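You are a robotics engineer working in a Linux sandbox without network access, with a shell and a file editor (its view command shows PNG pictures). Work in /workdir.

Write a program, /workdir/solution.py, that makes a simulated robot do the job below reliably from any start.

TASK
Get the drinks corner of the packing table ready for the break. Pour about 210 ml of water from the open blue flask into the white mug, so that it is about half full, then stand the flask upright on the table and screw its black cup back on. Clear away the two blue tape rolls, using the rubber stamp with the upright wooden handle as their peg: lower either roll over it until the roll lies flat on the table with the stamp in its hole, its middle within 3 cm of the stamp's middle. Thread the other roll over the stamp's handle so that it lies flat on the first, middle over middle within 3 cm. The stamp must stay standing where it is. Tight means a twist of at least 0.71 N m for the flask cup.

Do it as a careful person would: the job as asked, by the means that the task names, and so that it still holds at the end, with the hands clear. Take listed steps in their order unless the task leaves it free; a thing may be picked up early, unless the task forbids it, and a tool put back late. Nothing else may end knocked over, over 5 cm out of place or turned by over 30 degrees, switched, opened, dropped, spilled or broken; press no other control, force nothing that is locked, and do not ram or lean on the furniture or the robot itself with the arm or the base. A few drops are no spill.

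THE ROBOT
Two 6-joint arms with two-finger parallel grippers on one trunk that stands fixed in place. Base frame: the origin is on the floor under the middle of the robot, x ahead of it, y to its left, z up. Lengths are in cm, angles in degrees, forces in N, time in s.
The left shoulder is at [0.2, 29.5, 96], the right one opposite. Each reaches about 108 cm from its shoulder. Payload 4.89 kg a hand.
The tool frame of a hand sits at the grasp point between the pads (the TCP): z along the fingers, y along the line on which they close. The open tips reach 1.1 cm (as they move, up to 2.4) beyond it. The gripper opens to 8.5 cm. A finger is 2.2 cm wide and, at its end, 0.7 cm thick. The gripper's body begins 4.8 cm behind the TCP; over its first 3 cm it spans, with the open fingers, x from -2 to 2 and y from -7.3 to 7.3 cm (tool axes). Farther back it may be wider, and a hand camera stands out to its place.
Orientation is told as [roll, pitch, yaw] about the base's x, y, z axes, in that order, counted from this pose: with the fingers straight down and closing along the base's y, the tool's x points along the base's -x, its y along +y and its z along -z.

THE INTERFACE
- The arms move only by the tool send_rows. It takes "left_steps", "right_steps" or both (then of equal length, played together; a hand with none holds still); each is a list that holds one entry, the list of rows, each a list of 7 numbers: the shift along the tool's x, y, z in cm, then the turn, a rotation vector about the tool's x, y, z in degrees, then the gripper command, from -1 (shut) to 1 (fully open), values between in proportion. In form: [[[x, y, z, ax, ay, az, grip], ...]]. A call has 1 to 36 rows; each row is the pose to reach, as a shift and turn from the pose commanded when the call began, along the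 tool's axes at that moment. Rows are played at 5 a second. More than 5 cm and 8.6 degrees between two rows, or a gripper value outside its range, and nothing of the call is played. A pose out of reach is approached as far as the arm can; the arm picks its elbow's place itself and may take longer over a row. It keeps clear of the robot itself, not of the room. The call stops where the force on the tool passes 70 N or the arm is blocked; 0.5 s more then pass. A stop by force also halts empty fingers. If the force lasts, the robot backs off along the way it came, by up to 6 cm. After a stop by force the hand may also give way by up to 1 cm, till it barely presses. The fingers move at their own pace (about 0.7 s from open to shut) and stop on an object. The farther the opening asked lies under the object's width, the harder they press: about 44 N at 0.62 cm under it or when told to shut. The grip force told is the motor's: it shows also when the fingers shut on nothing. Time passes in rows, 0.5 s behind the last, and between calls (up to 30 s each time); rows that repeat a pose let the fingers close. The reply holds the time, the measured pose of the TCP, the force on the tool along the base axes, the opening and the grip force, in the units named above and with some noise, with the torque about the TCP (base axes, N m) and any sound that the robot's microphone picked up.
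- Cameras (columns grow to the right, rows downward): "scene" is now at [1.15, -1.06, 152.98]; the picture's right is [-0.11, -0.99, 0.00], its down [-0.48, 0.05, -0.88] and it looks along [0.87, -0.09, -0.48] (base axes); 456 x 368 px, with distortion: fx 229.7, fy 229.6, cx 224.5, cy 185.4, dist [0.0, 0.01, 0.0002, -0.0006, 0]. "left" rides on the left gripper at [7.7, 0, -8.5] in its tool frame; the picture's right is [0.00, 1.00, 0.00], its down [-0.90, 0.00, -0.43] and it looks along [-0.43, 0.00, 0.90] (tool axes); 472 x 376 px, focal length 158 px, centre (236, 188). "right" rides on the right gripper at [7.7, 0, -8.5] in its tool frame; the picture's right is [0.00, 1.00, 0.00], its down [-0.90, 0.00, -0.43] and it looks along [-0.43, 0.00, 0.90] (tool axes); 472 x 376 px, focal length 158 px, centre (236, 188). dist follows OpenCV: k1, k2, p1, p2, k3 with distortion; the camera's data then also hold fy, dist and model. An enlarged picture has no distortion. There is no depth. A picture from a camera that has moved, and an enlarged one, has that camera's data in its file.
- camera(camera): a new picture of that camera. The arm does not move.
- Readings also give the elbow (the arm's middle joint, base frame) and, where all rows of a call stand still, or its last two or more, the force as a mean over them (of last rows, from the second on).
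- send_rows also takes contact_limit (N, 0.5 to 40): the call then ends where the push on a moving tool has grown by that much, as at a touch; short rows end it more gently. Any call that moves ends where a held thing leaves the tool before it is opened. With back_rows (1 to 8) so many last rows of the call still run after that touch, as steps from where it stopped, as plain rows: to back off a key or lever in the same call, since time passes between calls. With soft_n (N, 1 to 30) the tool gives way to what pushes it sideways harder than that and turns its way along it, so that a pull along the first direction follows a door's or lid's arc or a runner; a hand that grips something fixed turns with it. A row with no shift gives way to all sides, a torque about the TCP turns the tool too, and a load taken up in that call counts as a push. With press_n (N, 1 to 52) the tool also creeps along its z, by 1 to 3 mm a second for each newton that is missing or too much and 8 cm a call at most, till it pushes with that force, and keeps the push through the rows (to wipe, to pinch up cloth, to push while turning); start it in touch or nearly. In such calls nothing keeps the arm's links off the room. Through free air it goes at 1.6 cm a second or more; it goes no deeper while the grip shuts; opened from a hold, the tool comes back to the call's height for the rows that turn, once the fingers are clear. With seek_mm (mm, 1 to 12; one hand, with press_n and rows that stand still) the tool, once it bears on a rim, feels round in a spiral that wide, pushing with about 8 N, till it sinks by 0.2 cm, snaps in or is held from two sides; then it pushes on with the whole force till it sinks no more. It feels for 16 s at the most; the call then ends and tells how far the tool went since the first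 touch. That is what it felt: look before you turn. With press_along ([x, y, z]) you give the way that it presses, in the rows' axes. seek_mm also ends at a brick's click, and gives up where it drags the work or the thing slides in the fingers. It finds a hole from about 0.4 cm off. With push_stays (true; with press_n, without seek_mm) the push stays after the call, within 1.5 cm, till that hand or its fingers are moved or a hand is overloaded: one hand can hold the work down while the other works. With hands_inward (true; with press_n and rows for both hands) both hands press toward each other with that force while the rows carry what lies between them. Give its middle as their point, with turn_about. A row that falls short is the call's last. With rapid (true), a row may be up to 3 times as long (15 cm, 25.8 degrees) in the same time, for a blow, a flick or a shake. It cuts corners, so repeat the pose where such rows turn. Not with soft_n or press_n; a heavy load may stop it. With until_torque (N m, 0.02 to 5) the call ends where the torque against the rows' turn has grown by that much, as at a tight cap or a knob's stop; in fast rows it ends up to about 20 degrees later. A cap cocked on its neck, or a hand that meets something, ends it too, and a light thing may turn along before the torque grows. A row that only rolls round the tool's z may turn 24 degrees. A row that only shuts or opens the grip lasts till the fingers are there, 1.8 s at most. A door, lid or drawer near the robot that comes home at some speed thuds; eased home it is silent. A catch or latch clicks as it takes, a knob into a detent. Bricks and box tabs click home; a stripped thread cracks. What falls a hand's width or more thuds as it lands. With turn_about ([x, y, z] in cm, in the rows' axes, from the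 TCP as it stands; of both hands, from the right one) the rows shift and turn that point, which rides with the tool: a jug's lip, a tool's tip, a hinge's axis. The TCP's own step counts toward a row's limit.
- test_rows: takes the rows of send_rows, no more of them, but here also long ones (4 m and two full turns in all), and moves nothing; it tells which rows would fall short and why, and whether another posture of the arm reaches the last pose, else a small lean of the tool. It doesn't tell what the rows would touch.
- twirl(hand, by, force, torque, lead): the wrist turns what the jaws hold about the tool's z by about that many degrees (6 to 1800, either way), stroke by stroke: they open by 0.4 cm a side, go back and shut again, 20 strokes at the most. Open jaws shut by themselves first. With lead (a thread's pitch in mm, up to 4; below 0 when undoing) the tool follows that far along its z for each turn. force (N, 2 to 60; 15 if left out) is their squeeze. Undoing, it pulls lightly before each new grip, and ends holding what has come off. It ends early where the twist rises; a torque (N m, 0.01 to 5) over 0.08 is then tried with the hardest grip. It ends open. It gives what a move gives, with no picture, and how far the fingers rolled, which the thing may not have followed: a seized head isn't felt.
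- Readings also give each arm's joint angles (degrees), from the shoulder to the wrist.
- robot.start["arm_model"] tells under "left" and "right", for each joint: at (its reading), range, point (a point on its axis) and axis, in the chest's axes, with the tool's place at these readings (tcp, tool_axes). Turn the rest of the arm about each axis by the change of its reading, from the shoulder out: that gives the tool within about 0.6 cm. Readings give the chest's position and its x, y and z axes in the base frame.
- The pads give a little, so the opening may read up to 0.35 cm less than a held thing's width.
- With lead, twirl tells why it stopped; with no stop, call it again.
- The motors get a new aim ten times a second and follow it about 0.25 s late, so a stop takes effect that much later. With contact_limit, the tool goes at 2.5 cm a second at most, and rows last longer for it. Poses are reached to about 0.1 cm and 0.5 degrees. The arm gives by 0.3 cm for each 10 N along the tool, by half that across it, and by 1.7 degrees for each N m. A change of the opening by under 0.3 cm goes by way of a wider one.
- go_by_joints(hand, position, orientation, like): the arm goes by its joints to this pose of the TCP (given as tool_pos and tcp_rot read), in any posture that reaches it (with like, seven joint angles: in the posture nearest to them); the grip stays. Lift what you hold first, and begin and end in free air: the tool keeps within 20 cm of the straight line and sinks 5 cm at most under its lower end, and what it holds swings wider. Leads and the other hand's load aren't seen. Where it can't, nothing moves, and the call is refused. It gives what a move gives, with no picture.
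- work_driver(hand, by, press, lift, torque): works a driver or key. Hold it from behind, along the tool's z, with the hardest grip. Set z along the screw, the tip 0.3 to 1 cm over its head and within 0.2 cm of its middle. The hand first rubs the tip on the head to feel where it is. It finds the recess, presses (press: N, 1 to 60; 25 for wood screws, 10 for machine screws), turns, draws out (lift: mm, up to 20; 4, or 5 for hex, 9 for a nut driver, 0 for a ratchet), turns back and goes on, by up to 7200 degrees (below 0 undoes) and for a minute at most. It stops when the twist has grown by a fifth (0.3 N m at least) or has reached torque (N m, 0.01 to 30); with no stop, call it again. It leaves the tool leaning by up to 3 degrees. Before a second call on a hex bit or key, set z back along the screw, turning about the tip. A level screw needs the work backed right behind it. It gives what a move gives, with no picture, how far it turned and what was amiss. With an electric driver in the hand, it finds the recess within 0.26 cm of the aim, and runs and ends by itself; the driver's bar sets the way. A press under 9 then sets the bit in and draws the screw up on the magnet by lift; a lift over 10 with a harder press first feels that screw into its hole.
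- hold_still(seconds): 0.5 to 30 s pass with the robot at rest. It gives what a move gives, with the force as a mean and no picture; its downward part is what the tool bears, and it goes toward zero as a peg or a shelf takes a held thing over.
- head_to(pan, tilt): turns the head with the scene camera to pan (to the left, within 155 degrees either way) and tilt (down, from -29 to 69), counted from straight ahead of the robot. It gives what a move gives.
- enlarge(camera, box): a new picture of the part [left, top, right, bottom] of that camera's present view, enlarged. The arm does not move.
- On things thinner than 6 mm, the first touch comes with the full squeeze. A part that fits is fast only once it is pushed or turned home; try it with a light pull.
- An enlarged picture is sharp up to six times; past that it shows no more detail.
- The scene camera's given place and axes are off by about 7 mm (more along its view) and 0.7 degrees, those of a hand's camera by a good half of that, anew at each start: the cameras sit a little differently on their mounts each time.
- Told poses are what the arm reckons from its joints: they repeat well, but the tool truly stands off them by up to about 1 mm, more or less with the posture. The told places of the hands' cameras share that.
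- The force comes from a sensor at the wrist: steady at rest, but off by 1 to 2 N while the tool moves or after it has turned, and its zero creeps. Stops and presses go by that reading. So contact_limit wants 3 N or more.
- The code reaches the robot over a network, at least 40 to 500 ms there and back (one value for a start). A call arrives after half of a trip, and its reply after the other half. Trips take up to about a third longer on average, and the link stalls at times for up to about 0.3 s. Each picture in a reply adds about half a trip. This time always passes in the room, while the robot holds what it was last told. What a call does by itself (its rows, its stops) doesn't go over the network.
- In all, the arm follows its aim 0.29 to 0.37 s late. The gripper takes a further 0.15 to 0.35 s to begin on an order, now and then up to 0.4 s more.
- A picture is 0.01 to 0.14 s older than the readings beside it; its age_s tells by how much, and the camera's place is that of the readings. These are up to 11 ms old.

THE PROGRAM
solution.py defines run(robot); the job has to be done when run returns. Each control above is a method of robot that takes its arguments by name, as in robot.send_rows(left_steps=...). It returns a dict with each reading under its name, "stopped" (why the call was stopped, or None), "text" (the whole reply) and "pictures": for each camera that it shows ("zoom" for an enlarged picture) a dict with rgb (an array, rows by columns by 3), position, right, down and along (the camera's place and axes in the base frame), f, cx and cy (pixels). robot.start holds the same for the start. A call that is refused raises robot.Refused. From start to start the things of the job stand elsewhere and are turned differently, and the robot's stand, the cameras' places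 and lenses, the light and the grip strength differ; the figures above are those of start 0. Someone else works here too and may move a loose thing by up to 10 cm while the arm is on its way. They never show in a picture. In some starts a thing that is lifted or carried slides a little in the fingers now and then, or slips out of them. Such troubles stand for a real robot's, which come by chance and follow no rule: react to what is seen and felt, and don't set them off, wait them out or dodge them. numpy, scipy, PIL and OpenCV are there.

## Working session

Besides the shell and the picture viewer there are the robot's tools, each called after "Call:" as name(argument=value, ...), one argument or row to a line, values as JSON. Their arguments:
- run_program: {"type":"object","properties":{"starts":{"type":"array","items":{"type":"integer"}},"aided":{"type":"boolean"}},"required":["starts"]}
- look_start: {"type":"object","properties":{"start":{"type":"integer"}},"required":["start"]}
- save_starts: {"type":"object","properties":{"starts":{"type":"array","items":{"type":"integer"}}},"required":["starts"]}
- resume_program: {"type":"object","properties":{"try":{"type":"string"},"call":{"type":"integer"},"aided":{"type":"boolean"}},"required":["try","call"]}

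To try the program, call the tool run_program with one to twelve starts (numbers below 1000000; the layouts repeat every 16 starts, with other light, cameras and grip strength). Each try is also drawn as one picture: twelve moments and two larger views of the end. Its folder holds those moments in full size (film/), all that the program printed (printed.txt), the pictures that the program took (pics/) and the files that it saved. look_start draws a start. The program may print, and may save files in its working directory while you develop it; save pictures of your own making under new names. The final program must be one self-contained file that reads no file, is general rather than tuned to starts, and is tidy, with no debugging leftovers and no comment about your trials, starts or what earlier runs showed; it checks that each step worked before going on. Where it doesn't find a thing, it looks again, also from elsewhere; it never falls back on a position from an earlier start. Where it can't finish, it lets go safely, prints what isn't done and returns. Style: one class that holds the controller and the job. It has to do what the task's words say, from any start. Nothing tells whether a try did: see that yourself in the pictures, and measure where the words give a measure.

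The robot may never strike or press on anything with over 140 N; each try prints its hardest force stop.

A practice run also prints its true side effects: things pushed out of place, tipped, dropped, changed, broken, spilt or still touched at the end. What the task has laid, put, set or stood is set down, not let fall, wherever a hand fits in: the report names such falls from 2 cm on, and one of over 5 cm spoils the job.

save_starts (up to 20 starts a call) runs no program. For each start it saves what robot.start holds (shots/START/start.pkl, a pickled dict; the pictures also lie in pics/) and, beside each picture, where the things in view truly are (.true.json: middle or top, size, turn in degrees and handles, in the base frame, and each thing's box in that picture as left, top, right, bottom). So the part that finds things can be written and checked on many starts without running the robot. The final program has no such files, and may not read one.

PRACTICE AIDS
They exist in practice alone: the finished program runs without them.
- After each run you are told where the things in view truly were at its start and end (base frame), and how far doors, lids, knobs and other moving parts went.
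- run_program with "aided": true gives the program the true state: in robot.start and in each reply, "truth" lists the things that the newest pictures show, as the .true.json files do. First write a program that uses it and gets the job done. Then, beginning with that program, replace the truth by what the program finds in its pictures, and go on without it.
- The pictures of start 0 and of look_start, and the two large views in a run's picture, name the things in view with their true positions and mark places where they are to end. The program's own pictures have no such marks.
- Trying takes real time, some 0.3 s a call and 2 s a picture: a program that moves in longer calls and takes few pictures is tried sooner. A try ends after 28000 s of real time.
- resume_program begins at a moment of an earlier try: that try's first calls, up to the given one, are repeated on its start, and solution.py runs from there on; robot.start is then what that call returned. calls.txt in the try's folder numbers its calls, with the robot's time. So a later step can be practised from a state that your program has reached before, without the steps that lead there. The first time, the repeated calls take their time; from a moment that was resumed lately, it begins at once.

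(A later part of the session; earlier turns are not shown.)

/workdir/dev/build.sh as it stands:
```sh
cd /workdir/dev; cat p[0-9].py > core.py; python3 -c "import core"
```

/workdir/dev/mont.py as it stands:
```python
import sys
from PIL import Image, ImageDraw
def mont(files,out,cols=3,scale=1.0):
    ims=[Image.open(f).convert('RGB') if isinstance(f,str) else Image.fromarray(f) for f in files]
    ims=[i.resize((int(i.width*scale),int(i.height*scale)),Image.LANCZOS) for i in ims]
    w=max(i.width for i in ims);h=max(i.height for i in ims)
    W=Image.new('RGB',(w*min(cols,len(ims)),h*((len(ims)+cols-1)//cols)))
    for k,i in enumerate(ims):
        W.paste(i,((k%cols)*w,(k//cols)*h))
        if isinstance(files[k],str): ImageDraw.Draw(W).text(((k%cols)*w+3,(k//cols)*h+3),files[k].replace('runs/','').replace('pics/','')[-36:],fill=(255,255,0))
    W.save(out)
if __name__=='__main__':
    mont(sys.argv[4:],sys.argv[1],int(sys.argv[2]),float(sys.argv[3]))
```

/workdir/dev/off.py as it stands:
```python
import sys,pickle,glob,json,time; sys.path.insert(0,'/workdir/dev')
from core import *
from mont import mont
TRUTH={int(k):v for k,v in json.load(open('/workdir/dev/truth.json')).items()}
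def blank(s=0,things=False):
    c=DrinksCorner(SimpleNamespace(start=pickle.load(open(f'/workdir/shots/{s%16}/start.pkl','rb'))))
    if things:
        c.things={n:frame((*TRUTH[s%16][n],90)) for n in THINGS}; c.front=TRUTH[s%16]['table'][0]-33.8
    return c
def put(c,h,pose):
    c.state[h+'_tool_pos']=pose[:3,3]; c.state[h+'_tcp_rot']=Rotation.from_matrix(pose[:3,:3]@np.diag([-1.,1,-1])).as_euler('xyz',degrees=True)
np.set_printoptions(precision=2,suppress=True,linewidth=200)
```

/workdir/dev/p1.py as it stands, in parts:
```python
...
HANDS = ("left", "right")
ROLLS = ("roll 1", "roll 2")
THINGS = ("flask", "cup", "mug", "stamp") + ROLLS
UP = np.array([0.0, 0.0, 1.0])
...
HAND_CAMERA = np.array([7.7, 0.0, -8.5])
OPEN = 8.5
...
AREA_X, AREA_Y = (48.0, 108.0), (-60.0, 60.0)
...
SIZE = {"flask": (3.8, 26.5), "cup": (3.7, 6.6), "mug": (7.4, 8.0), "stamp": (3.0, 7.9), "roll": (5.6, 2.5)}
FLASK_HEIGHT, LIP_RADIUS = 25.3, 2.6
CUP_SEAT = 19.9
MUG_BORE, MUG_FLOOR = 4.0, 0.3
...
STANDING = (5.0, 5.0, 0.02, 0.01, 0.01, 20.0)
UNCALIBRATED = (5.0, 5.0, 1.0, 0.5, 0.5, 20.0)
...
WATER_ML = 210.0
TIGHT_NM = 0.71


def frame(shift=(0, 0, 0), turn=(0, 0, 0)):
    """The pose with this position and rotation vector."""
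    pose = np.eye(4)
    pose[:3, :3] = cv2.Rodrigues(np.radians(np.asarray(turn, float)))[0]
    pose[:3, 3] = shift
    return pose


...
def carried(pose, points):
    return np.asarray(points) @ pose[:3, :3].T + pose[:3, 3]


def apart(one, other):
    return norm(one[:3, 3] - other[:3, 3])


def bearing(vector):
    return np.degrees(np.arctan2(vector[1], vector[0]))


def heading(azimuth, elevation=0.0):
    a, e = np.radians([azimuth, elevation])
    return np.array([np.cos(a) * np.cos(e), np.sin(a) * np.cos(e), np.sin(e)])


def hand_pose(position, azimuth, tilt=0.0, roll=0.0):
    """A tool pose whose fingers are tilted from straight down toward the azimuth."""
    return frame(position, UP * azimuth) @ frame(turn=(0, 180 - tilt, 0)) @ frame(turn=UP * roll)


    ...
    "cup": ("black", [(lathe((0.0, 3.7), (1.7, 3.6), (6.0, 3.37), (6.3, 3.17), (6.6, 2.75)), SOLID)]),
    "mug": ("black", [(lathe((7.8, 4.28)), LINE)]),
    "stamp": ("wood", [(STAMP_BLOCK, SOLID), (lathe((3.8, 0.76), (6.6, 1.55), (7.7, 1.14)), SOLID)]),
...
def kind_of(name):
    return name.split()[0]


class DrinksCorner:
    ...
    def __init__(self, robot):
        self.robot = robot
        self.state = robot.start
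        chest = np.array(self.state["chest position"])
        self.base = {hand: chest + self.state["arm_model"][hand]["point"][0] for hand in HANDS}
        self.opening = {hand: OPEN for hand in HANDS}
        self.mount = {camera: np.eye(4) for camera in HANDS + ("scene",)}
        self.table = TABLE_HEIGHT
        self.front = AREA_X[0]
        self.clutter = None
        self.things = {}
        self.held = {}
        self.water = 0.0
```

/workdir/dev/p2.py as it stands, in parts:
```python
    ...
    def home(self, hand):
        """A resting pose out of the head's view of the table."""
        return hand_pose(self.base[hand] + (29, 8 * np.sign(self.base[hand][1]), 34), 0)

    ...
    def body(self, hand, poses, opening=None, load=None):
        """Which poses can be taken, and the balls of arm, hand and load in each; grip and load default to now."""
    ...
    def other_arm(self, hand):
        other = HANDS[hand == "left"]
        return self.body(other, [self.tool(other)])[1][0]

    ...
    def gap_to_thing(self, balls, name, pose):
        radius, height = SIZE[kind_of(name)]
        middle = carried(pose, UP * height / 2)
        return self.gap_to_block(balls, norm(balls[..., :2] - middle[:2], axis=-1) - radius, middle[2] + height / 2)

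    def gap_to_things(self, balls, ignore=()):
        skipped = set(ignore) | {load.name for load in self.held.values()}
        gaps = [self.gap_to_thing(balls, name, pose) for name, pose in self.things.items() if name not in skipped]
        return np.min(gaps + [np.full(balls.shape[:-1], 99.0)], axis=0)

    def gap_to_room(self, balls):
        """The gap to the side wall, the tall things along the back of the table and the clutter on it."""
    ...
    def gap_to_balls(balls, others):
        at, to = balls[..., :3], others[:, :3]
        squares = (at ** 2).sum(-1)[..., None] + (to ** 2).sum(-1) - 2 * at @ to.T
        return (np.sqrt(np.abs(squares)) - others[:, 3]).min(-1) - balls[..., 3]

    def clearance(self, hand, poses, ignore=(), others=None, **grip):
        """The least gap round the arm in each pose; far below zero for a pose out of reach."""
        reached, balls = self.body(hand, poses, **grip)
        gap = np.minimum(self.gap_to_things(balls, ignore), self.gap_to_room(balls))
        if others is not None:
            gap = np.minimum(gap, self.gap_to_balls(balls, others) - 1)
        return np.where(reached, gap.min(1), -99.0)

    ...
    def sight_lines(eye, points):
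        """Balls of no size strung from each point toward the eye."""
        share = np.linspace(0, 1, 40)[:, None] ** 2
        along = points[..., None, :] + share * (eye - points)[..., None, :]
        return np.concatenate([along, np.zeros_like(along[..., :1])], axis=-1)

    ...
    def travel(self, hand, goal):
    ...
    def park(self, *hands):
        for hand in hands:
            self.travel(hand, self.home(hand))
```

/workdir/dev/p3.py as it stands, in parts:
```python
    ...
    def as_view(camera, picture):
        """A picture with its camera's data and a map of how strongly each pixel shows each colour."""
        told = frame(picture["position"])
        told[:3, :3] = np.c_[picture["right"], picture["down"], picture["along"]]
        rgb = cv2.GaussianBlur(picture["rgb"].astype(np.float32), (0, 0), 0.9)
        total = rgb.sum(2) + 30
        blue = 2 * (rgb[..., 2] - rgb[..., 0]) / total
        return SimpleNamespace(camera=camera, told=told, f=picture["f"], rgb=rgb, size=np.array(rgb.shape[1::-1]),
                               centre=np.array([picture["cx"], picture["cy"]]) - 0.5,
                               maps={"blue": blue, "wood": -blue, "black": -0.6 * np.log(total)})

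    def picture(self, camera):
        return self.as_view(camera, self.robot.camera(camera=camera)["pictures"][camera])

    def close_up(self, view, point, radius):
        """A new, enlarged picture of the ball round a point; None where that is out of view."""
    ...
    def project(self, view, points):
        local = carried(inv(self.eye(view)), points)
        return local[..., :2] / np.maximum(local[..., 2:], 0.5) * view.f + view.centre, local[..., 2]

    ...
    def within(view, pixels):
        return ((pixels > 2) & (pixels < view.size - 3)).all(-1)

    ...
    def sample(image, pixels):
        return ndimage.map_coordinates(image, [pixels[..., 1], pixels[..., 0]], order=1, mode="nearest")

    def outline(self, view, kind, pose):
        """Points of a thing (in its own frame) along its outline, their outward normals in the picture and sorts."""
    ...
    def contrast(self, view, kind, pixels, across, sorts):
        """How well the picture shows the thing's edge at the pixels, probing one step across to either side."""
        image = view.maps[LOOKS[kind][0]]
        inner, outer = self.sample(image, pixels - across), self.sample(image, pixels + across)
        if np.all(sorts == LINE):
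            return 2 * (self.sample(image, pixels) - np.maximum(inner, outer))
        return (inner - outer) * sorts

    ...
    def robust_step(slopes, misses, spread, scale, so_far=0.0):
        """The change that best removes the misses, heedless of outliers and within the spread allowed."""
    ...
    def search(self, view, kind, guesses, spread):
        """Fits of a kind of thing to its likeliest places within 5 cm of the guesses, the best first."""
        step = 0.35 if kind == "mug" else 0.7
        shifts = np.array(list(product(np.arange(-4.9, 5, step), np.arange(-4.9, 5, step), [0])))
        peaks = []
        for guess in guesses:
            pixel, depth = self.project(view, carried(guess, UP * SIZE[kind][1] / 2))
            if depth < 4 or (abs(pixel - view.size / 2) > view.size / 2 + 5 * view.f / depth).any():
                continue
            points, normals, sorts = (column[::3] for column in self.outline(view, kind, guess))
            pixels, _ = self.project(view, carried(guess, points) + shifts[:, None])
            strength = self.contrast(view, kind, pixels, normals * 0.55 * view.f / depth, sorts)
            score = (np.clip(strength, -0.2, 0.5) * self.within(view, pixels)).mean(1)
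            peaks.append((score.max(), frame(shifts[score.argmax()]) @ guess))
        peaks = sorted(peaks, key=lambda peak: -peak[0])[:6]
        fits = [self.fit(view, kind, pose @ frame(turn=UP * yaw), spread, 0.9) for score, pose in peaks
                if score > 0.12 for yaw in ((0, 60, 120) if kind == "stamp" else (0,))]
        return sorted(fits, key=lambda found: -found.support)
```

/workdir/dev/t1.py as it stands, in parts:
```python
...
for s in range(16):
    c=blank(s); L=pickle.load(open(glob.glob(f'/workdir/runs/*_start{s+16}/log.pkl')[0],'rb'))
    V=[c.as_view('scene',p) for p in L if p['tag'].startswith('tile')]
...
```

View /tmp/m.png

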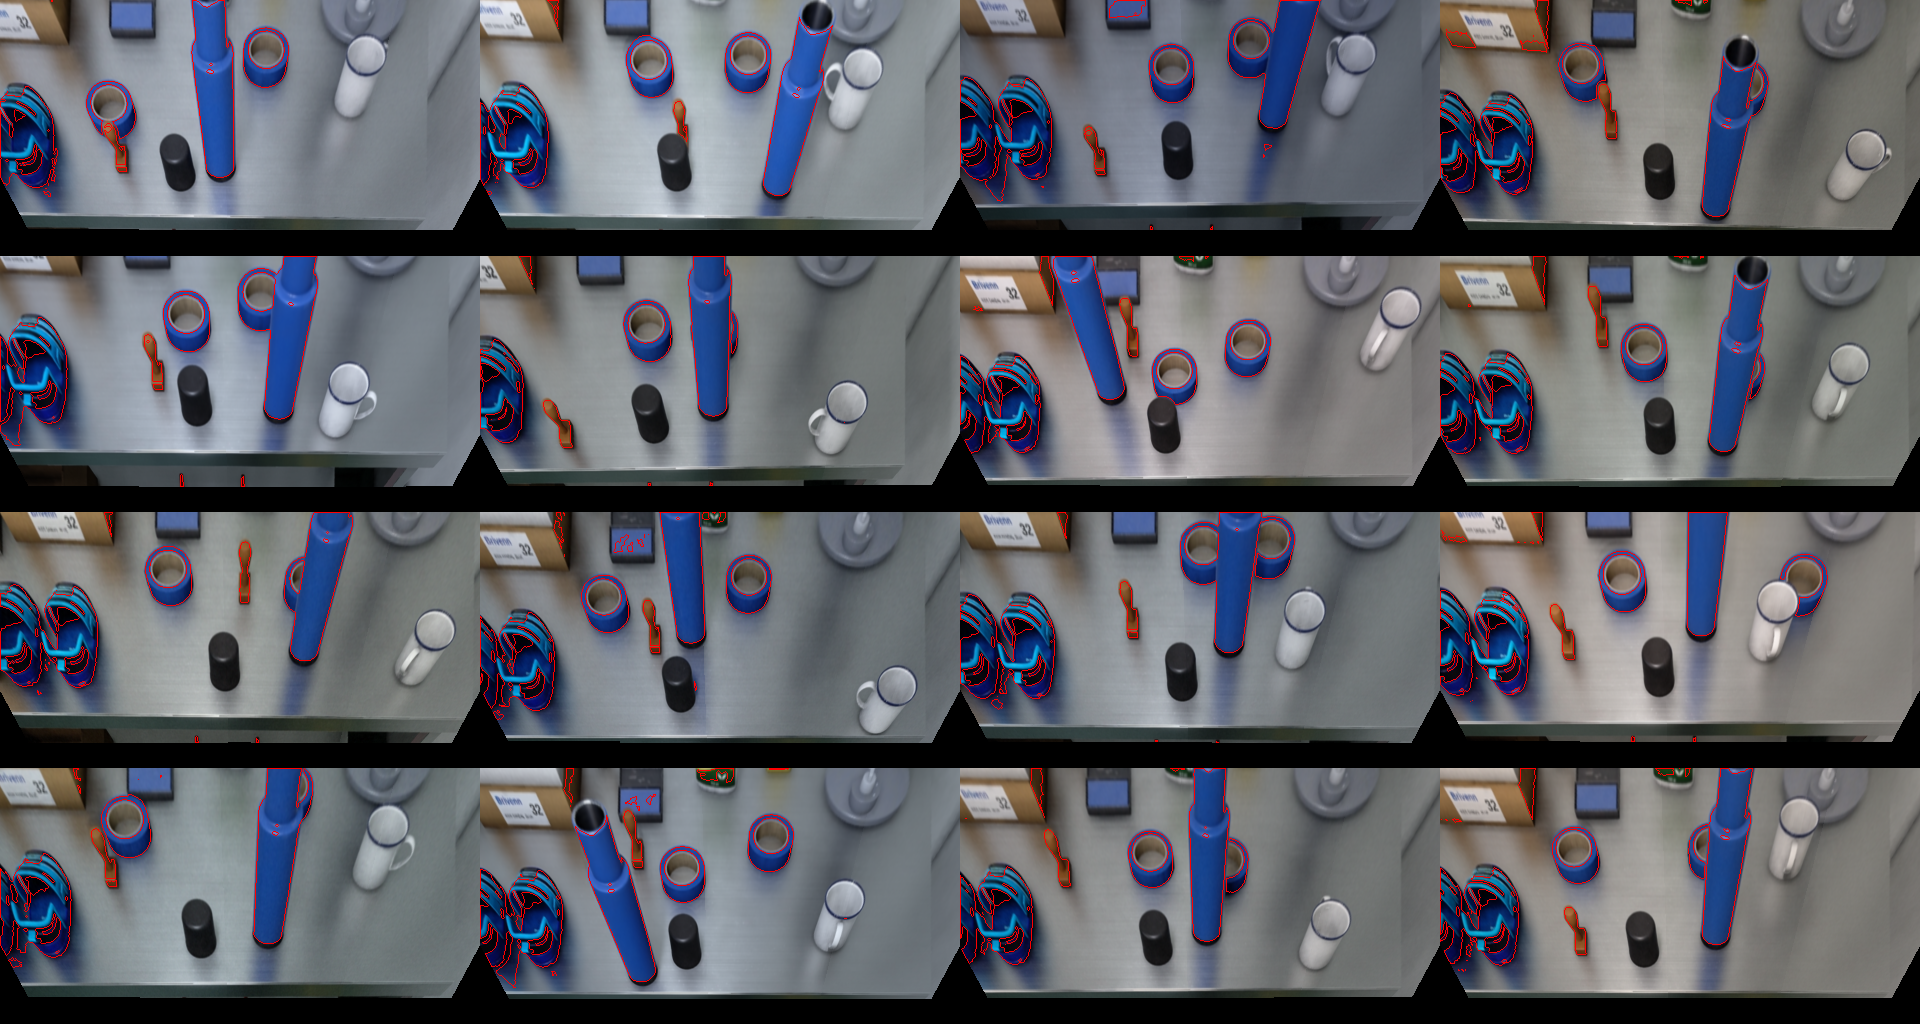

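```bash
cd /workdir; python3 - <<'E'
s=open('dev/p3.py').read()
old=s[s.index("        total = rgb.sum(2) + 30"):s.index("    def picture(")]
new='''        blue = 2 * (rgb[..., 2] - rgb[..., 0]) / (rgb.sum(2) + 30)
        maps = {"blue": np.maximum(blue, 0), "wood": np.maximum(-blue, 0), "black": -0.6 * np.log(rgb.max(2) + 10),
                "navy": -np.log(rgb[..., 0] + rgb[..., 1] + 20)}
        return SimpleNamespace(camera=camera, told=told, f=picture["f"], rgb=rgb, maps=maps, tiles=None,
                               size=np.array(rgb.shape[1::-1]), centre=np.array([picture["cx"], picture["cy"]]) - 0.5)

'''
s=s.replace(old,new).replace("return 2 * (self.sample(image, pixels) - np.maximum(inner, outer))","return 1.5 * (self.sample(image, pixels) - np.maximum(inner, outer))").replace("if score > 0.12 for","if score > 0.08 for")
open('dev/p3.py','w').write(s)
s=open('dev/p1.py').read()
s=s.replace('"mug": ("black"','"mug": ("navy"')
open('dev/p1.py','w').write(s)
E
cat > dev/p4.py <<'E'
    # ---------------------------------------------------------------- finding the things

    def tiles(self, wide):
        """Pictures that together show the table in fair detail."""
        if wide.tiles is None:
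            middles = [np.array([74.0, y, self.table + 8]) for y in (-33, 0, 33)]
            wide.tiles = [view for view in (self.close_up(wide, middle, 24) for middle in middles) if view]
            wide.tiles += [wide] * (wide.camera in HANDS)
        return wide.tiles

    def is_own_place(self, name, pose):
        """False where the pose is that of the other roll."""
        return all(apart(pose, self.things[other]) > 2.2 for other in self.things
                   if other != name and kind_of(other) == kind_of(name))

    def confirm(self, name, wide, guess, spread=STANDING, least=0.55):
        """A close look for a thing near a guess; returns the fit, or None."""
        kind = kind_of(name)
        radius, height = SIZE[kind]
        view = self.close_up(wide, carried(guess, UP * height / 2), max(radius, height / 2) + 2.5)
        for found in self.search(view, kind, [guess], spread) if view else []:
            if found.support >= least and self.is_own_place(name, found.pose):
                return found
        return None

    def discover(self, name, wide, spread=STANDING):
        """Searches the whole table for a thing; returns the fit, or None."""
        places = product(np.arange(AREA_X[0] + 5, AREA_X[1], 9), np.arange(AREA_Y[0] + 5, AREA_Y[1], 9))
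        guesses = [frame((x, y, self.table)) for x, y in places]
        fits = [found for view in self.tiles(wide) for found in self.search(view, kind_of(name), guesses, spread)]
        tried = [self.things[other] for other in self.things if other != name and kind_of(other) == kind_of(name)]
        for found in sorted(fits, key=lambda found: -found.support):
            if found.support > 0.4 and len(tried) < 4 and all(apart(found.pose, pose) > 6 for pose in tried):
                tried.append(found.pose)
                found = self.confirm(name, wide, self.upright(found.pose), spread, least=0.66)
                if found:
                    return found
        return None

    def upright(self, pose):
        """The same place and turn, standing on the table."""
        return frame((*pose[:2, 3], self.table), UP * bearing(pose[:, 0]))

    def hidden_share(self, name, wide):
        """How much of a thing the arms and the other things hide from a camera."""
        pose = self.things[name]
        points = carried(pose, self.outline(wide, kind_of(name), pose)[0][::4])
        lines = self.sight_lines(self.eye(wide)[:3, 3], points)
        gap = self.gap_to_things(lines, ignore=[name])
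        for hand in HANDS:
            gap = np.minimum(gap, self.gap_to_balls(lines, self.other_arm(hand)))
        return (gap.min(1) < 0).mean()

    def review(self):
        """The head looks whether any loose thing has been moved; returns the names of those that have."""
        wide, moved = self.picture("scene"), []
        for name in THINGS:
            if name in self.settled or any(load.name == name for load in self.held.values()):
                continue
            known = self.things.get(name)
            found = known is not None and self.confirm(name, wide, known) or self.discover(name, wide)
            if found and (known is None or apart(found.pose, known) > 1.2):
                self.things[name] = found.pose
                moved.append(name)
            elif not found and known is not None and self.hidden_share(name, wide) < 0.1:
                del self.things[name]
                moved.append(name)
        return moved

    def lookouts(self, hand):
        """Takes a hand to three places over the table, turned differently in each, and yields its pictures."""
        outward = bearing(np.array([72.0, 0.0, 0.0]) - self.base[hand])
        side = np.sign(self.base[hand][1])
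        for swing, tilt, roll, lowest in ((20 * side, 15, 75 * side, 22), (0, 20, 0, 34), (-16 * side, 15, -75 * side, 22)):
            above = self.base[hand] * (1, 1, 0) + (68 if swing else 62) * heading(outward + swing) + self.table * UP
            for height in range(lowest if "flask" in self.things else 34, 40, 4):
                pose = hand_pose(above + height * UP, outward + swing, tilt, roll)
                if self.clearance(hand, [pose], others=self.other_arm(hand))[0] > 4:
                    self.travel(hand, pose)
                    self.rest()
                    yield self.picture(hand)
                    break

    def rest(self, seconds=0.5):
        self.state = self.robot.hold_still(seconds=seconds)

    def find(self, *names):
        """Makes sure of where the things are, with the hands' cameras for those that the head does not see."""
        self.park(*HANDS)
        self.review()
        for hand in HANDS:
            if all(name in self.things for name in THINGS):
                break
            for wide in self.lookouts(hand):
                for name in [name for name in THINGS if name not in self.things]:
                    found = self.discover(name, wide)
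                    if found:
                        self.things[name] = found.pose
                if all(name in self.things for name in THINGS):
                    break
            self.park(hand)
        for name in names:
            if name not in self.things:
                raise RuntimeError(f"the {kind_of(name)} is nowhere to be seen standing on the table")

    def survey(self):
        """Finds the things with all cameras, learns from that how the cameras sit, and maps the table."""
        self.park(*HANDS)
        self.state = self.robot.head_to(pan=0, tilt=38)
        self.rest()
        sightings = []

        def note_all(wide):
            for name in THINGS:
                found = (self.confirm(name, wide, self.things[name], UNCALIBRATED, least=0.66)
                         if name in self.things else self.discover(name, wide, UNCALIBRATED))
                if found:
                    self.things[name] = self.upright(found.pose)
                    sightings.append((name, found))

        overview = self.picture("scene")
        note_all(overview)
        self.find_front(overview)
        for hand in HANDS:
            for wide in self.lookouts(hand):
                note_all(wide)
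            self.park(hand)
        self.calibrate(sightings)
        self.find()
        overview = self.picture("scene")
        self.find_front(overview)
        self.map_clutter(overview)

    def calibrate(self, sightings):
        """Adjusts the cameras' mounts, the things' places and the table's height until all sightings agree."""
        cameras = list(self.mount)
        if any(sum(found.view.camera == camera for _, found in sightings) < 3 for camera in cameras):
            raise RuntimeError("too few things were seen to calibrate the cameras")
        spread = np.r_[np.full(6 * len(cameras), 0.15), np.full(2 * len(THINGS), 9.0), 0.05]
        change = np.zeros(len(spread))
        for scale in (1.5, 0.6, 0.3, 0.2):
            all_slopes, all_misses = [], []
            for name, found in sightings:
                eye = self.eye(found.view)
                pose = frame(self.things[name][:3, 3], UP * bearing(found.pose[:, 0]))
                local = carried(inv(eye) @ pose, found.points)
                normals = found.planes @ eye[:3, :3].T
                mount, place = 6 * cameras.index(found.view.camera), 6 * len(cameras) + 2 * THINGS.index(name)
                slopes = np.zeros((len(local), len(spread)))
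                slopes[:, mount:mount + 6] = -np.c_[found.planes, np.radians(np.cross(local, found.planes))]
                slopes[:, [place, place + 1, -1]] = normals
                all_slopes.append(slopes)
                all_misses.append((found.planes * local).sum(1))
            step = self.robust_step(np.vstack(all_slopes), np.concatenate(all_misses), spread, scale, change)
            change += step
            self.table += step[-1]
            for camera, (shift, turn) in zip(cameras, step[:6 * len(cameras)].reshape(-1, 2, 3)):
                self.mount[camera] = self.mount[camera] @ frame(shift, turn)
            for name, shift in zip(THINGS, step[6 * len(cameras):-1].reshape(-1, 2)):
                if name in self.things:
                    self.things[name] = self.upright(frame((*shift, 0)) @ self.things[name])

    def table_colours(self, overview, xs, ys):
        """A grid of points on the table's plane and the colours that the head sees there."""
        points = np.stack(np.broadcast_arrays(xs[:, None], ys, self.table), axis=-1)
        colours = np.zeros(points.shape)
        for view in self.tiles(overview):
            pixels, _ = self.project(view, points)
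            shown = self.within(view, pixels)
            colours[shown] = np.stack([self.sample(view.rgb[..., k], pixels[shown]) for k in range(3)], axis=-1)
        return points, colours

    def find_front(self, overview):
        """Finds the table's front edge: the last long, sharp edge before the things."""
        xs = np.arange(AREA_X[0] - 2, min([pose[0, 3] for pose in self.things.values()] + [72.0]), 0.25)
        _, colours = self.table_colours(overview, xs, np.arange(-30.0, 30.0))
        brightness = np.log(colours.sum(2) + 30)
        jumps = np.median(ndimage.maximum_filter1d(abs(brightness[4:] - brightness[:-4]), 3, axis=0), axis=1)
        self.front = xs[np.flatnonzero(jumps >= min(0.12, jumps.max()))[-1]]

    def map_clutter(self, overview):
        """Maps the distance to whatever colourful stands on the table and is none of the job's things."""
        points, colours = self.table_colours(overview, np.arange(*AREA_X), np.arange(*AREA_Y))
        colourful = np.ptp(colours, axis=2) > 0.53 * (colours.max(2) + 15)
        lines = self.sight_lines(self.eye(overview)[:3, 3], points[colourful])
        colourful[colourful] = self.gap_to_things(lines).min(1) > 1.5
        patches, count = ndimage.label(ndimage.binary_closing(colourful, np.ones((3, 3))))
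        large = [label for label in range(1, count + 1) if ndimage.binary_erosion(patches == label, np.ones((7, 7))).any()]
        if large:
            self.clutter = ndimage.distance_transform_edt(~np.isin(patches, large)) - 0.5

    def water_in_mug(self, view, mug):
        """The millilitres that the tinted water's edge on the mug's far wall stands for; None if there is no edge."""
        eye = carried(inv(mug), self.eye(view)[:3, 3])
        heights = np.arange(MUG_FLOOR + 0.2, 7.2, 0.04)
        wall = np.array([heading(bearing(-eye) + angle) for angle in range(-80, 81, 2)]) * MUG_BORE
        points = wall[:, None] + heights[:, None] * UP
        at_rim = points + (eye - points) * ((7.9 - heights) / (eye[2] - heights))[:, None]
        pixels, _ = self.project(view, carried(mug, points))
        red, green, blue = (np.log(self.sample(view.rgb[..., k], pixels) + 10) for k in range(3))
        shown = (norm(at_rim[..., :2], axis=2) < MUG_BORE - 0.15) & self.within(view, pixels)
        shown &= ~ndimage.binary_dilation(blue - green > 0.3, np.ones((3, 9)))
        tint = ndimage.uniform_filter(green - red - 0.5 * (blue - green) - 0.15 * green, (3, 5))
        jumps = np.clip(tint[:, :-6] - tint[:, 6:], -0.1, 0.1)
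        usable = ndimage.minimum_filter1d(shown, 11, axis=1)[:, 3:-3]
        strength = (jumps * usable).sum(0) / np.maximum(usable.sum(0), 20)
        self.debug_level = strength.max(), heights[strength.argmax() + 3]
        if strength.max() < 0.035:
            return None
        peak = np.maximum(strength - 0.8 * strength.max(), 0) * (abs(np.arange(len(strength)) - strength.argmax()) < 6)
        return np.pi * MUG_BORE ** 2 * (np.average(heights[3:-3], weights=peak) - MUG_FLOOR)

E
cat > dev/p5.py <<'E'
    # ---------------------------------------------------------------- choosing grips and places

    def room_along(self, hand, poses, offsets, **options):
        """For each pose, the least clearance over its copies shifted by the offsets."""
        shifted = np.repeat(np.array(poses)[:, None], len(offsets), axis=1)
        shifted[..., :3, 3] += np.array(offsets)
        return self.clearance(hand, shifted.reshape(-1, 4, 4), **options).reshape(len(poses), -1).min(1)

    @staticmethod
    def drawn_back(grip, distance):
        """A side grip's pose, this far before the flask."""
        return frame(-distance * heading(bearing(grip[:, 2]))) @ grip

    def flask_grip(self, hand, foot, heights=(12.0, 14.5), **options):
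        """The roomiest grip round the body of the flask standing at foot, as (room, tool pose)."""
        outward = bearing(foot - self.base[hand])
        choices = list(product(range(-60, 61, 12), heights))
        grips = [hand_pose(foot + height * UP, outward + swing, SIDE_TILT) for swing, height in choices]
        ways = [self.drawn_back(grip, distance) for grip in grips for distance in (0, 5, 10)]
        room = self.clearance(hand, ways, ignore=["flask"], opening=OPEN, **options).reshape(-1, 3).min(1)
        best = np.argmax(np.minimum(room, 3.5) - [0.01 * abs(swing) + 0.3 * height for swing, height in choices])
        return room[best], grips[best]

    def top_grip(self, hand, foot, rise, **options):
        """The roomiest grip from above on the cup at foot, with a way in from rise above it, as (room, tool pose)."""
        outward = bearing(foot - self.base[hand])
        swings = np.arange(-90, 91, 30)
        grips = [hand_pose(foot + CUP_GRIP * UP, outward + swing) for swing in swings]
        room = self.room_along(hand, grips, [0 * UP, rise * UP], opening=OPEN, **options)
        best = np.argmax(np.minimum(room, 4.0) - 0.005 * abs(swings))
        return room[best], grips[best]

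    def roll_plans(self, name, level):
        """Ways to take a roll by its wall and lay it round the stamp, the best first.

        The hand leans along the wall, so that its knuckles pass beside the stamp's knob, and the inner finger
        comes to lie along the stamp's long side.
        """
        roll, stamp = self.things[name], self.things["stamp"]
        plans = []
        for hand, side, turn in product(HANDS, (-1, 1), ROLL_TURNS):
            grip = hand_pose((0, 4.5 * side, 2.3), 0, ROLL_TILT, turn) @ frame(-0.85 * UP)
            load = SimpleNamespace(name=name, pose=inv(grip))
            outward = bearing(roll[:3, 3] - self.base[hand])
            swings, skews = np.arange(-72, 73, 8), np.tile(np.arange(-24, 25, 8), 2)
            yaws = skews + np.repeat([0, 180], len(skews) // 2)
            picks = [frame(roll[:3, 3], UP * (outward + swing)) @ grip for swing in swings]
            seats = [stamp @ frame(2.5 * level * UP, UP * yaw) @ frame((0, 0.3 * side, 0)) for yaw in yaws]
            lays = [seat @ grip for seat in seats]
            passed = ["stamp", name] + [other for other in ROLLS if level]
            pick_room = self.room_along(hand, picks, np.outer((0, 4, 9), UP), ignore=[name], opening=ROLL_OPENING)
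            lay_room = self.room_along(hand, lays, np.outer((0, 5, ROLL_HOVER - 2.5 * level), UP),
                                       ignore=passed, opening=2.8, load=load)
            room = np.minimum(pick_room[:, None], lay_room)
            if turn:
                lay_swings = [bearing(lay[:, 2]) - bearing(lay[:3, 3] - self.base[hand]) for lay in lays]
                bias = 9 * np.sign(self.base[hand][1])
                room[np.outer(swings - bias, np.array(lay_swings) - bias) < 0] = -99
            merit = np.minimum(room, 3.5) - 0.008 * abs(swings)[:, None] - 0.03 * abs(skews)
            pick, lay = np.unravel_index(merit.argmax(), merit.shape)
            plans.append(SimpleNamespace(name=name, hand=hand, grip=picks[pick], seat=seats[lay], lay=lays[lay],
                                         room=room[pick, lay], merit=merit[pick, lay], debug=(side, turn, swings[pick], skews[lay])))
        return sorted(plans, key=lambda plan: -plan.merit)

    def closing_room(self, turner):
        """The least room that the two hands have for closing the flask where it stands."""
        foot, holder = self.things["flask"][:3, 3], HANDS[turner == "left"]
        room, over = self.top_grip(turner, foot + CUP_SEAT * UP, 7.5, ignore=["flask", "cup"])
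        if room > 0 and "cup" not in self.settled:
            room = min(room, self.top_grip(turner, self.things["cup"][:3, 3], 7, ignore=["cup"])[0])
        if room > 0:
            room = min(room, self.flask_grip(holder, foot, others=self.body(turner, [over], OPEN)[1][0][:31])[0])
        return room

    def flask_spot(self, hand):
        """A pose for the hand to stand the flask in, where it can be closed and is out of the rolls' way."""
        load = self.held.pop(hand)
        height = inv(load.pose)[2, 3]
        waiting = [name for name in ROLLS if name in self.things and name not in self.settled and "stamp" in self.things]
        self.things.pop("flask", None)
        sweeps = [[(plan.room, self.body(plan.hand, [plan.grip, plan.lay])[1])
                   for plan in self.roll_plans(name, 1) if plan.room > 0.3] for name in waiting]
        ys = [pose[1, 3] for pose in self.things.values()]
        spots = []
        for x, y in product(self.front + np.arange(7, 32, 3.5), np.arange(min(ys), max(ys), 3.5)):
            spot = frame((x, y, self.table))
            ball = np.array([[x, y, self.table, SIZE["flask"][0]]])
            free = min(self.gap_to_things(ball)[0], self.gap_to_room(ball)[0])
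            aside = min([max(min(3 * room, self.gap_to_thing(balls, "flask", spot).min()) for room, balls in plans)
                         for plans in sweeps if plans] + [10.0])
            if free > 2.5:
                spots.append((min(aside, 10) + 0.6 * min(free, 9) + 0.2 * min(x - self.front, 12), spot))
        options = []
        for merit, spot in sorted(spots, key=lambda entry: -entry[0]):
            self.things["flask"] = spot
            room, grip = self.flask_grip(hand, spot[:3, 3], [height])
            if room > 0.5 and "cup" in self.things and not self.closed:
                room = min(room, max(self.closing_room(turner) for turner in HANDS))
            if room > 0.5:
                options.append((merit + 3 * min(room, 3), grip))
            if len(options) == 12:
                break
        self.held[hand] = load
        if not options:
            raise RuntimeError("there is no good place for the flask")
        return max(options, key=lambda option: option[0])[1]

    def pouring_pose(self, way, tilt):
        """The right tool's pose with the flask tilted toward the mug; from 60 degrees on, its lip is over the mug."""
        angle = np.radians(tilt)
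        foot_drop = FLASK_HEIGHT * np.cos(angle) + (SIZE["flask"][0] - LIP_RADIUS) * np.sin(angle)
        height = max(SIZE["mug"][1] + 3.0, foot_drop + np.interp(tilt, (0, 30, 60), (10, 9, 4.5)))
        lip = np.array([-np.interp(tilt, (0, 60), (13, 1.6)), 0, height])
        spin = way.side * (90 - way.spin * np.sin(np.radians(min(1.25 * tilt, 90))))
        flask = (frame(self.things["mug"][:3, 3], UP * way.azimuth) @ frame(lip, (0, tilt, 0))
                 @ frame((-LIP_RADIUS, 0, -FLASK_HEIGHT), UP * spin))
        return flask @ inv(self.held["right"].pose)

    def vantages(self, hand, target, elevations, distances):
        """Tool poses whose camera sees the target clear of the fingers, the handiest first."""
        outward = bearing(target - self.base[hand])
        poses = []
        for distance, swing, elevation, slack in product(distances, (0, -15, 15, -30, 30, -50, 50), elevations, (8, -6)):
            turn = hand_pose((0, 0, 0), outward + swing, 90 - elevation - slack)
            eye = target - distance * heading(outward + swing, -elevation)
            poses.append(frame(eye - carried(turn, HAND_CAMERA)) @ turn)
        return np.array(poses)

    def pouring_way(self):
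        """How the right hand pours, and from where the left one can watch the water rise."""
        mug = self.things["mug"][:3, 3]
        posts = self.vantages("left", mug + 6 * UP, (54, 46, 62), (32, 40, 48, 56))
        posts = posts[self.clearance("left", posts) > 4]
        ways = []
        for side, spin, azimuth in product((1, -1), (20, 32), range(-170, -20, 12)):
            way = SimpleNamespace(side=side, spin=spin, azimuth=side * azimuth)
            way.poses = [self.pouring_pose(way, tilt) for tilt in (0, 25, 45, 60, 70, 78, 94, 87)]
            way.room = self.clearance("right", way.poses, ignore=["mug"]).min()
            way.merit = min(way.room, 3.0) - 0.01 * abs(way.azimuth + 100)
            if way.room > 0.6:
                ways.append(way)
        options = []
        for way in sorted(ways, key=lambda way: -way.merit)[:8]:
            balls = self.body("right", way.poses)[1]
            room = self.clearance("left", posts, others=balls.reshape(-1, 4))
            for rank, post in enumerate(posts[room > 3]):
                eye = carried(post, HAND_CAMERA)
                wall = np.array([mug + MUG_BORE * heading(bearing(mug - eye) + angle) + height * UP
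                                 for angle, height in product((-60, -30, 0, 30, 60), (2.5, 4.5))])
                seen = np.clip(self.gap_to_balls(self.sight_lines(eye, wall), balls[-1]).min(1) + 0.5, 0, 1.5) / 1.5
                options.append((way.merit + 4 * seen.mean() - 0.02 * norm(eye - mug) - 0.002 * rank, way, post, seen.mean()))
        if not options:
            raise RuntimeError("there is no room to pour")
        _, way, way.post, way.debug = max(options, key=lambda option: option[0])
        return way

E
python3 - <<'E'
s=open('/workdir/dev/p1.py').read()
s=s.replace("TIGHT_NM = 0.71\n","""TIGHT_NM = 0.71
SIDE_TILT = 62.0
CUP_GRIP = 4.8
ROLL_TILT, ROLL_OPENING, ROLL_HOVER = 45.0, 4.2, 12.0
ROLL_TURNS = (0, 180)
""").replace("        self.water = 0.0\n","        self.settled = set()\n        self.water = 0.0\n        self.closed = False\n")
open('/workdir/dev/p1.py','w').write(s)
E
sh dev/build.sh; cat > dev/t2.py <<'E'
from off import *
for s in range(16):
    c=blank(s,True); L=pickle.load(open(glob.glob(f'/workdir/runs/*_start{s+16}/log.pkl')[0],'rb'))
    for h in HANDS: put(c,h,c.home(h))
    w=c.as_view('scene',L[0]); w.tiles=[c.as_view('scene',p) for p in L if p['tag'].startswith('tile')]
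    f=c.front; c.find_front(w); df=c.front-f; c.front=f
    X,Y=np.meshgrid(np.arange(*AREA_X),np.arange(*AREA_Y),indexing='ij'); ty=TRUTH[s]['table'][1]
    c.clutter=ndimage.distance_transform_edt(~((X>f+3)&(X<f+33)&(Y>ty-3.5)))-.5
    t=time.time()
    room,g=c.flask_grip('right',c.things['flask'][:3,3])
    c.held['right']=SimpleNamespace(name='flask',pose=inv(g)@frame(c.things['flask'][:3,3],UP*bearing(g[:,2]))); c.state['right_opening']=7.4
    out=f"{s} df {df:.1f} grip {room:.1f} az{bearing(g[:,2]):.0f} h{g[2,3]-90:.0f}"
    try:
        w=c.pouring_way(); e=carried(w.post,HAND_CAMERA)-c.things['mug'][:3,3]; out+=f"| pour {w.side} {w.azimuth} {w.spin} room {w.room:.1f} seen {w.debug:.2f} eye {e.round()}"
    except RuntimeError as e: out+=str(e)
    try:
        g=c.flask_spot('right'); c.held={}; c.things['flask']=frame((*g[:2,3],90)); out+=f"| spot {g[:2,3].round()} close {[round(float(c.closing_room(h)),1) for h in HANDS]}"
    except RuntimeError as e: out+=str(e)
    for n in ROLLS:
        P=c.roll_plans(n,int(n[-1])-1); out+=' | '+' '.join(f"{p.hand[0]}{p.room:.1f}" for p in [next(p for p in P if p.debug[1]==t) for t in (0,180)])
    print(out,round(time.time()-t,1))
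E
cd dev; python3 t2.py
```

```text
0 df 0.0 grip 4.9 az38 h12| pour 1 -98 20 room 2.4 seen 0.76 eye [-25.  13.  45.]| spot [ 61. -27.] close [-99.0, 3.8] | l3.8 l3.3 | l3.5 l3.0 0.6
1 df 0.0 grip 12.5 az26 h12| pour 1 -98 20 room 2.6 seen 0.71 eye [-24.  14.  45.]| spot [ 72. -14.] close [-99.0, 3.4] | l-1.1 l-1.1 | l-1.1 l-1.4 0.6
2 df -1.5 grip 5.3 az18 h12| pour 1 -98 20 room 3.0 seen 0.05 eye [-34.  19.  46.]| spot [ 66. -25.] close [-99.0, 3.4] | l3.7 r3.6 | l1.4 l1.4 0.7
3 df -1.5 grip 9.3 az32 h12| pour 1 -122 20 room 4.0 seen 0.91 eye [-22.  18.  45.]| spot [ 78. -31.] close [-99.0, 3.9] | l1.0 l1.2 | r5.1 r5.1 0.8
4 df 0.2 grip 3.5 az-9 h12| pour 1 -110 20 room 5.5 seen 0.98 eye [-27.   9.  45.]there is no good place for the flask | r2.7 l2.5 | l2.7 l2.5 0.8
5 df 1.8 grip 5.2 az10 h12| pour 1 -110 20 room 8.5 seen 0.95 eye [-26.  11.  45.]| spot [ 78. -29.] close [-99.0, 3.2] | l3.0 l3.0 | l3.0 r3.0 0.9
6 df -0.8 grip 3.6 az19 h12| pour 1 -50 32 room 7.1 seen 0.26 eye [-18.  35.  46.]| spot [ 68. -29.] close [-99.0, 3.5] | l2.5 r1.9 | l2.7 l2.7 0.6
7 df -1.2 grip 8.6 az29 h12| pour 1 -134 20 room 2.8 seen 1.00 eye [-23.  16.  45.]| spot [ 64. -23.] close [-99.0, 2.9] | l0.5 r0.5 | l0.5 l0.6 1.0
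8 df -1.8 grip 8.9 az22 h12| pour 1 -122 20 room 3.1 seen 0.74 eye [-17.  22.  45.]| spot [ 76. -27.] close [-99.0, 3.8] | l2.4 l2.4 | l3.0 l2.9 0.8
9 df -1.8 grip 3.5 az34 h12| pour 1 -122 20 room 14.5 seen 0.89 eye [-21.  19.  45.]| spot [ 75. -29.] close [-99.0, 3.7] | l1.7 l2.5 | l3.6 l4.2 0.8
10 df 0.8 grip 3.6 az16 h12| pour 1 -110 20 room 6.0 seen 0.99 eye [-27.   7.  45.]| spot [72. -8.] close [-99.0, 3.1] | l1.4 l0.3 | r0.7 r-1.1 0.8
11 df 1.8 grip 3.5 az16 h12| pour 1 -110 20 room 5.8 seen 0.99 eye [-27.   7.  45.]| spot [72. 13.] close [3.3, -99.0] | r1.2 l0.7 | r2.0 r-0.4 0.7
12 df 0.8 grip 9.1 az31 h12| pour 1 -110 20 room 3.3 seen 0.90 eye [-24.  14.  45.]| spot [ 72. -13.] close [-99.0, 3.1] | l1.9 l1.7 | l-1.1 l-1.1 0.7
13 df -2.0 grip 4.8 az50 h12| pour 1 -110 20 room 8.1 seen 0.98 eye [-27.   9.  45.]| spot [61. -5.] close [3.5, -2.3] | l1.4 l1.6 | l1.4 l1.6 0.8
14 df -0.8 grip 3.5 az33 h12| pour 1 -110 20 room 5.5 seen 0.95 eye [-26.  11.  45.]| spot [ 78. -30.] close [-99.0, 2.9] | l0.7 l0.6 | l1.0 l0.8 0.8
15 df -1.5 grip 10.6 az29 h12| pour 1 -38 32 room 9.2 seen 0.45 eye [-11.  31.  41.]| spot [ 64. -25.] close [-99.0, 3.9] | l4.2 l3.4 | l3.7 l3.4 0.6
```

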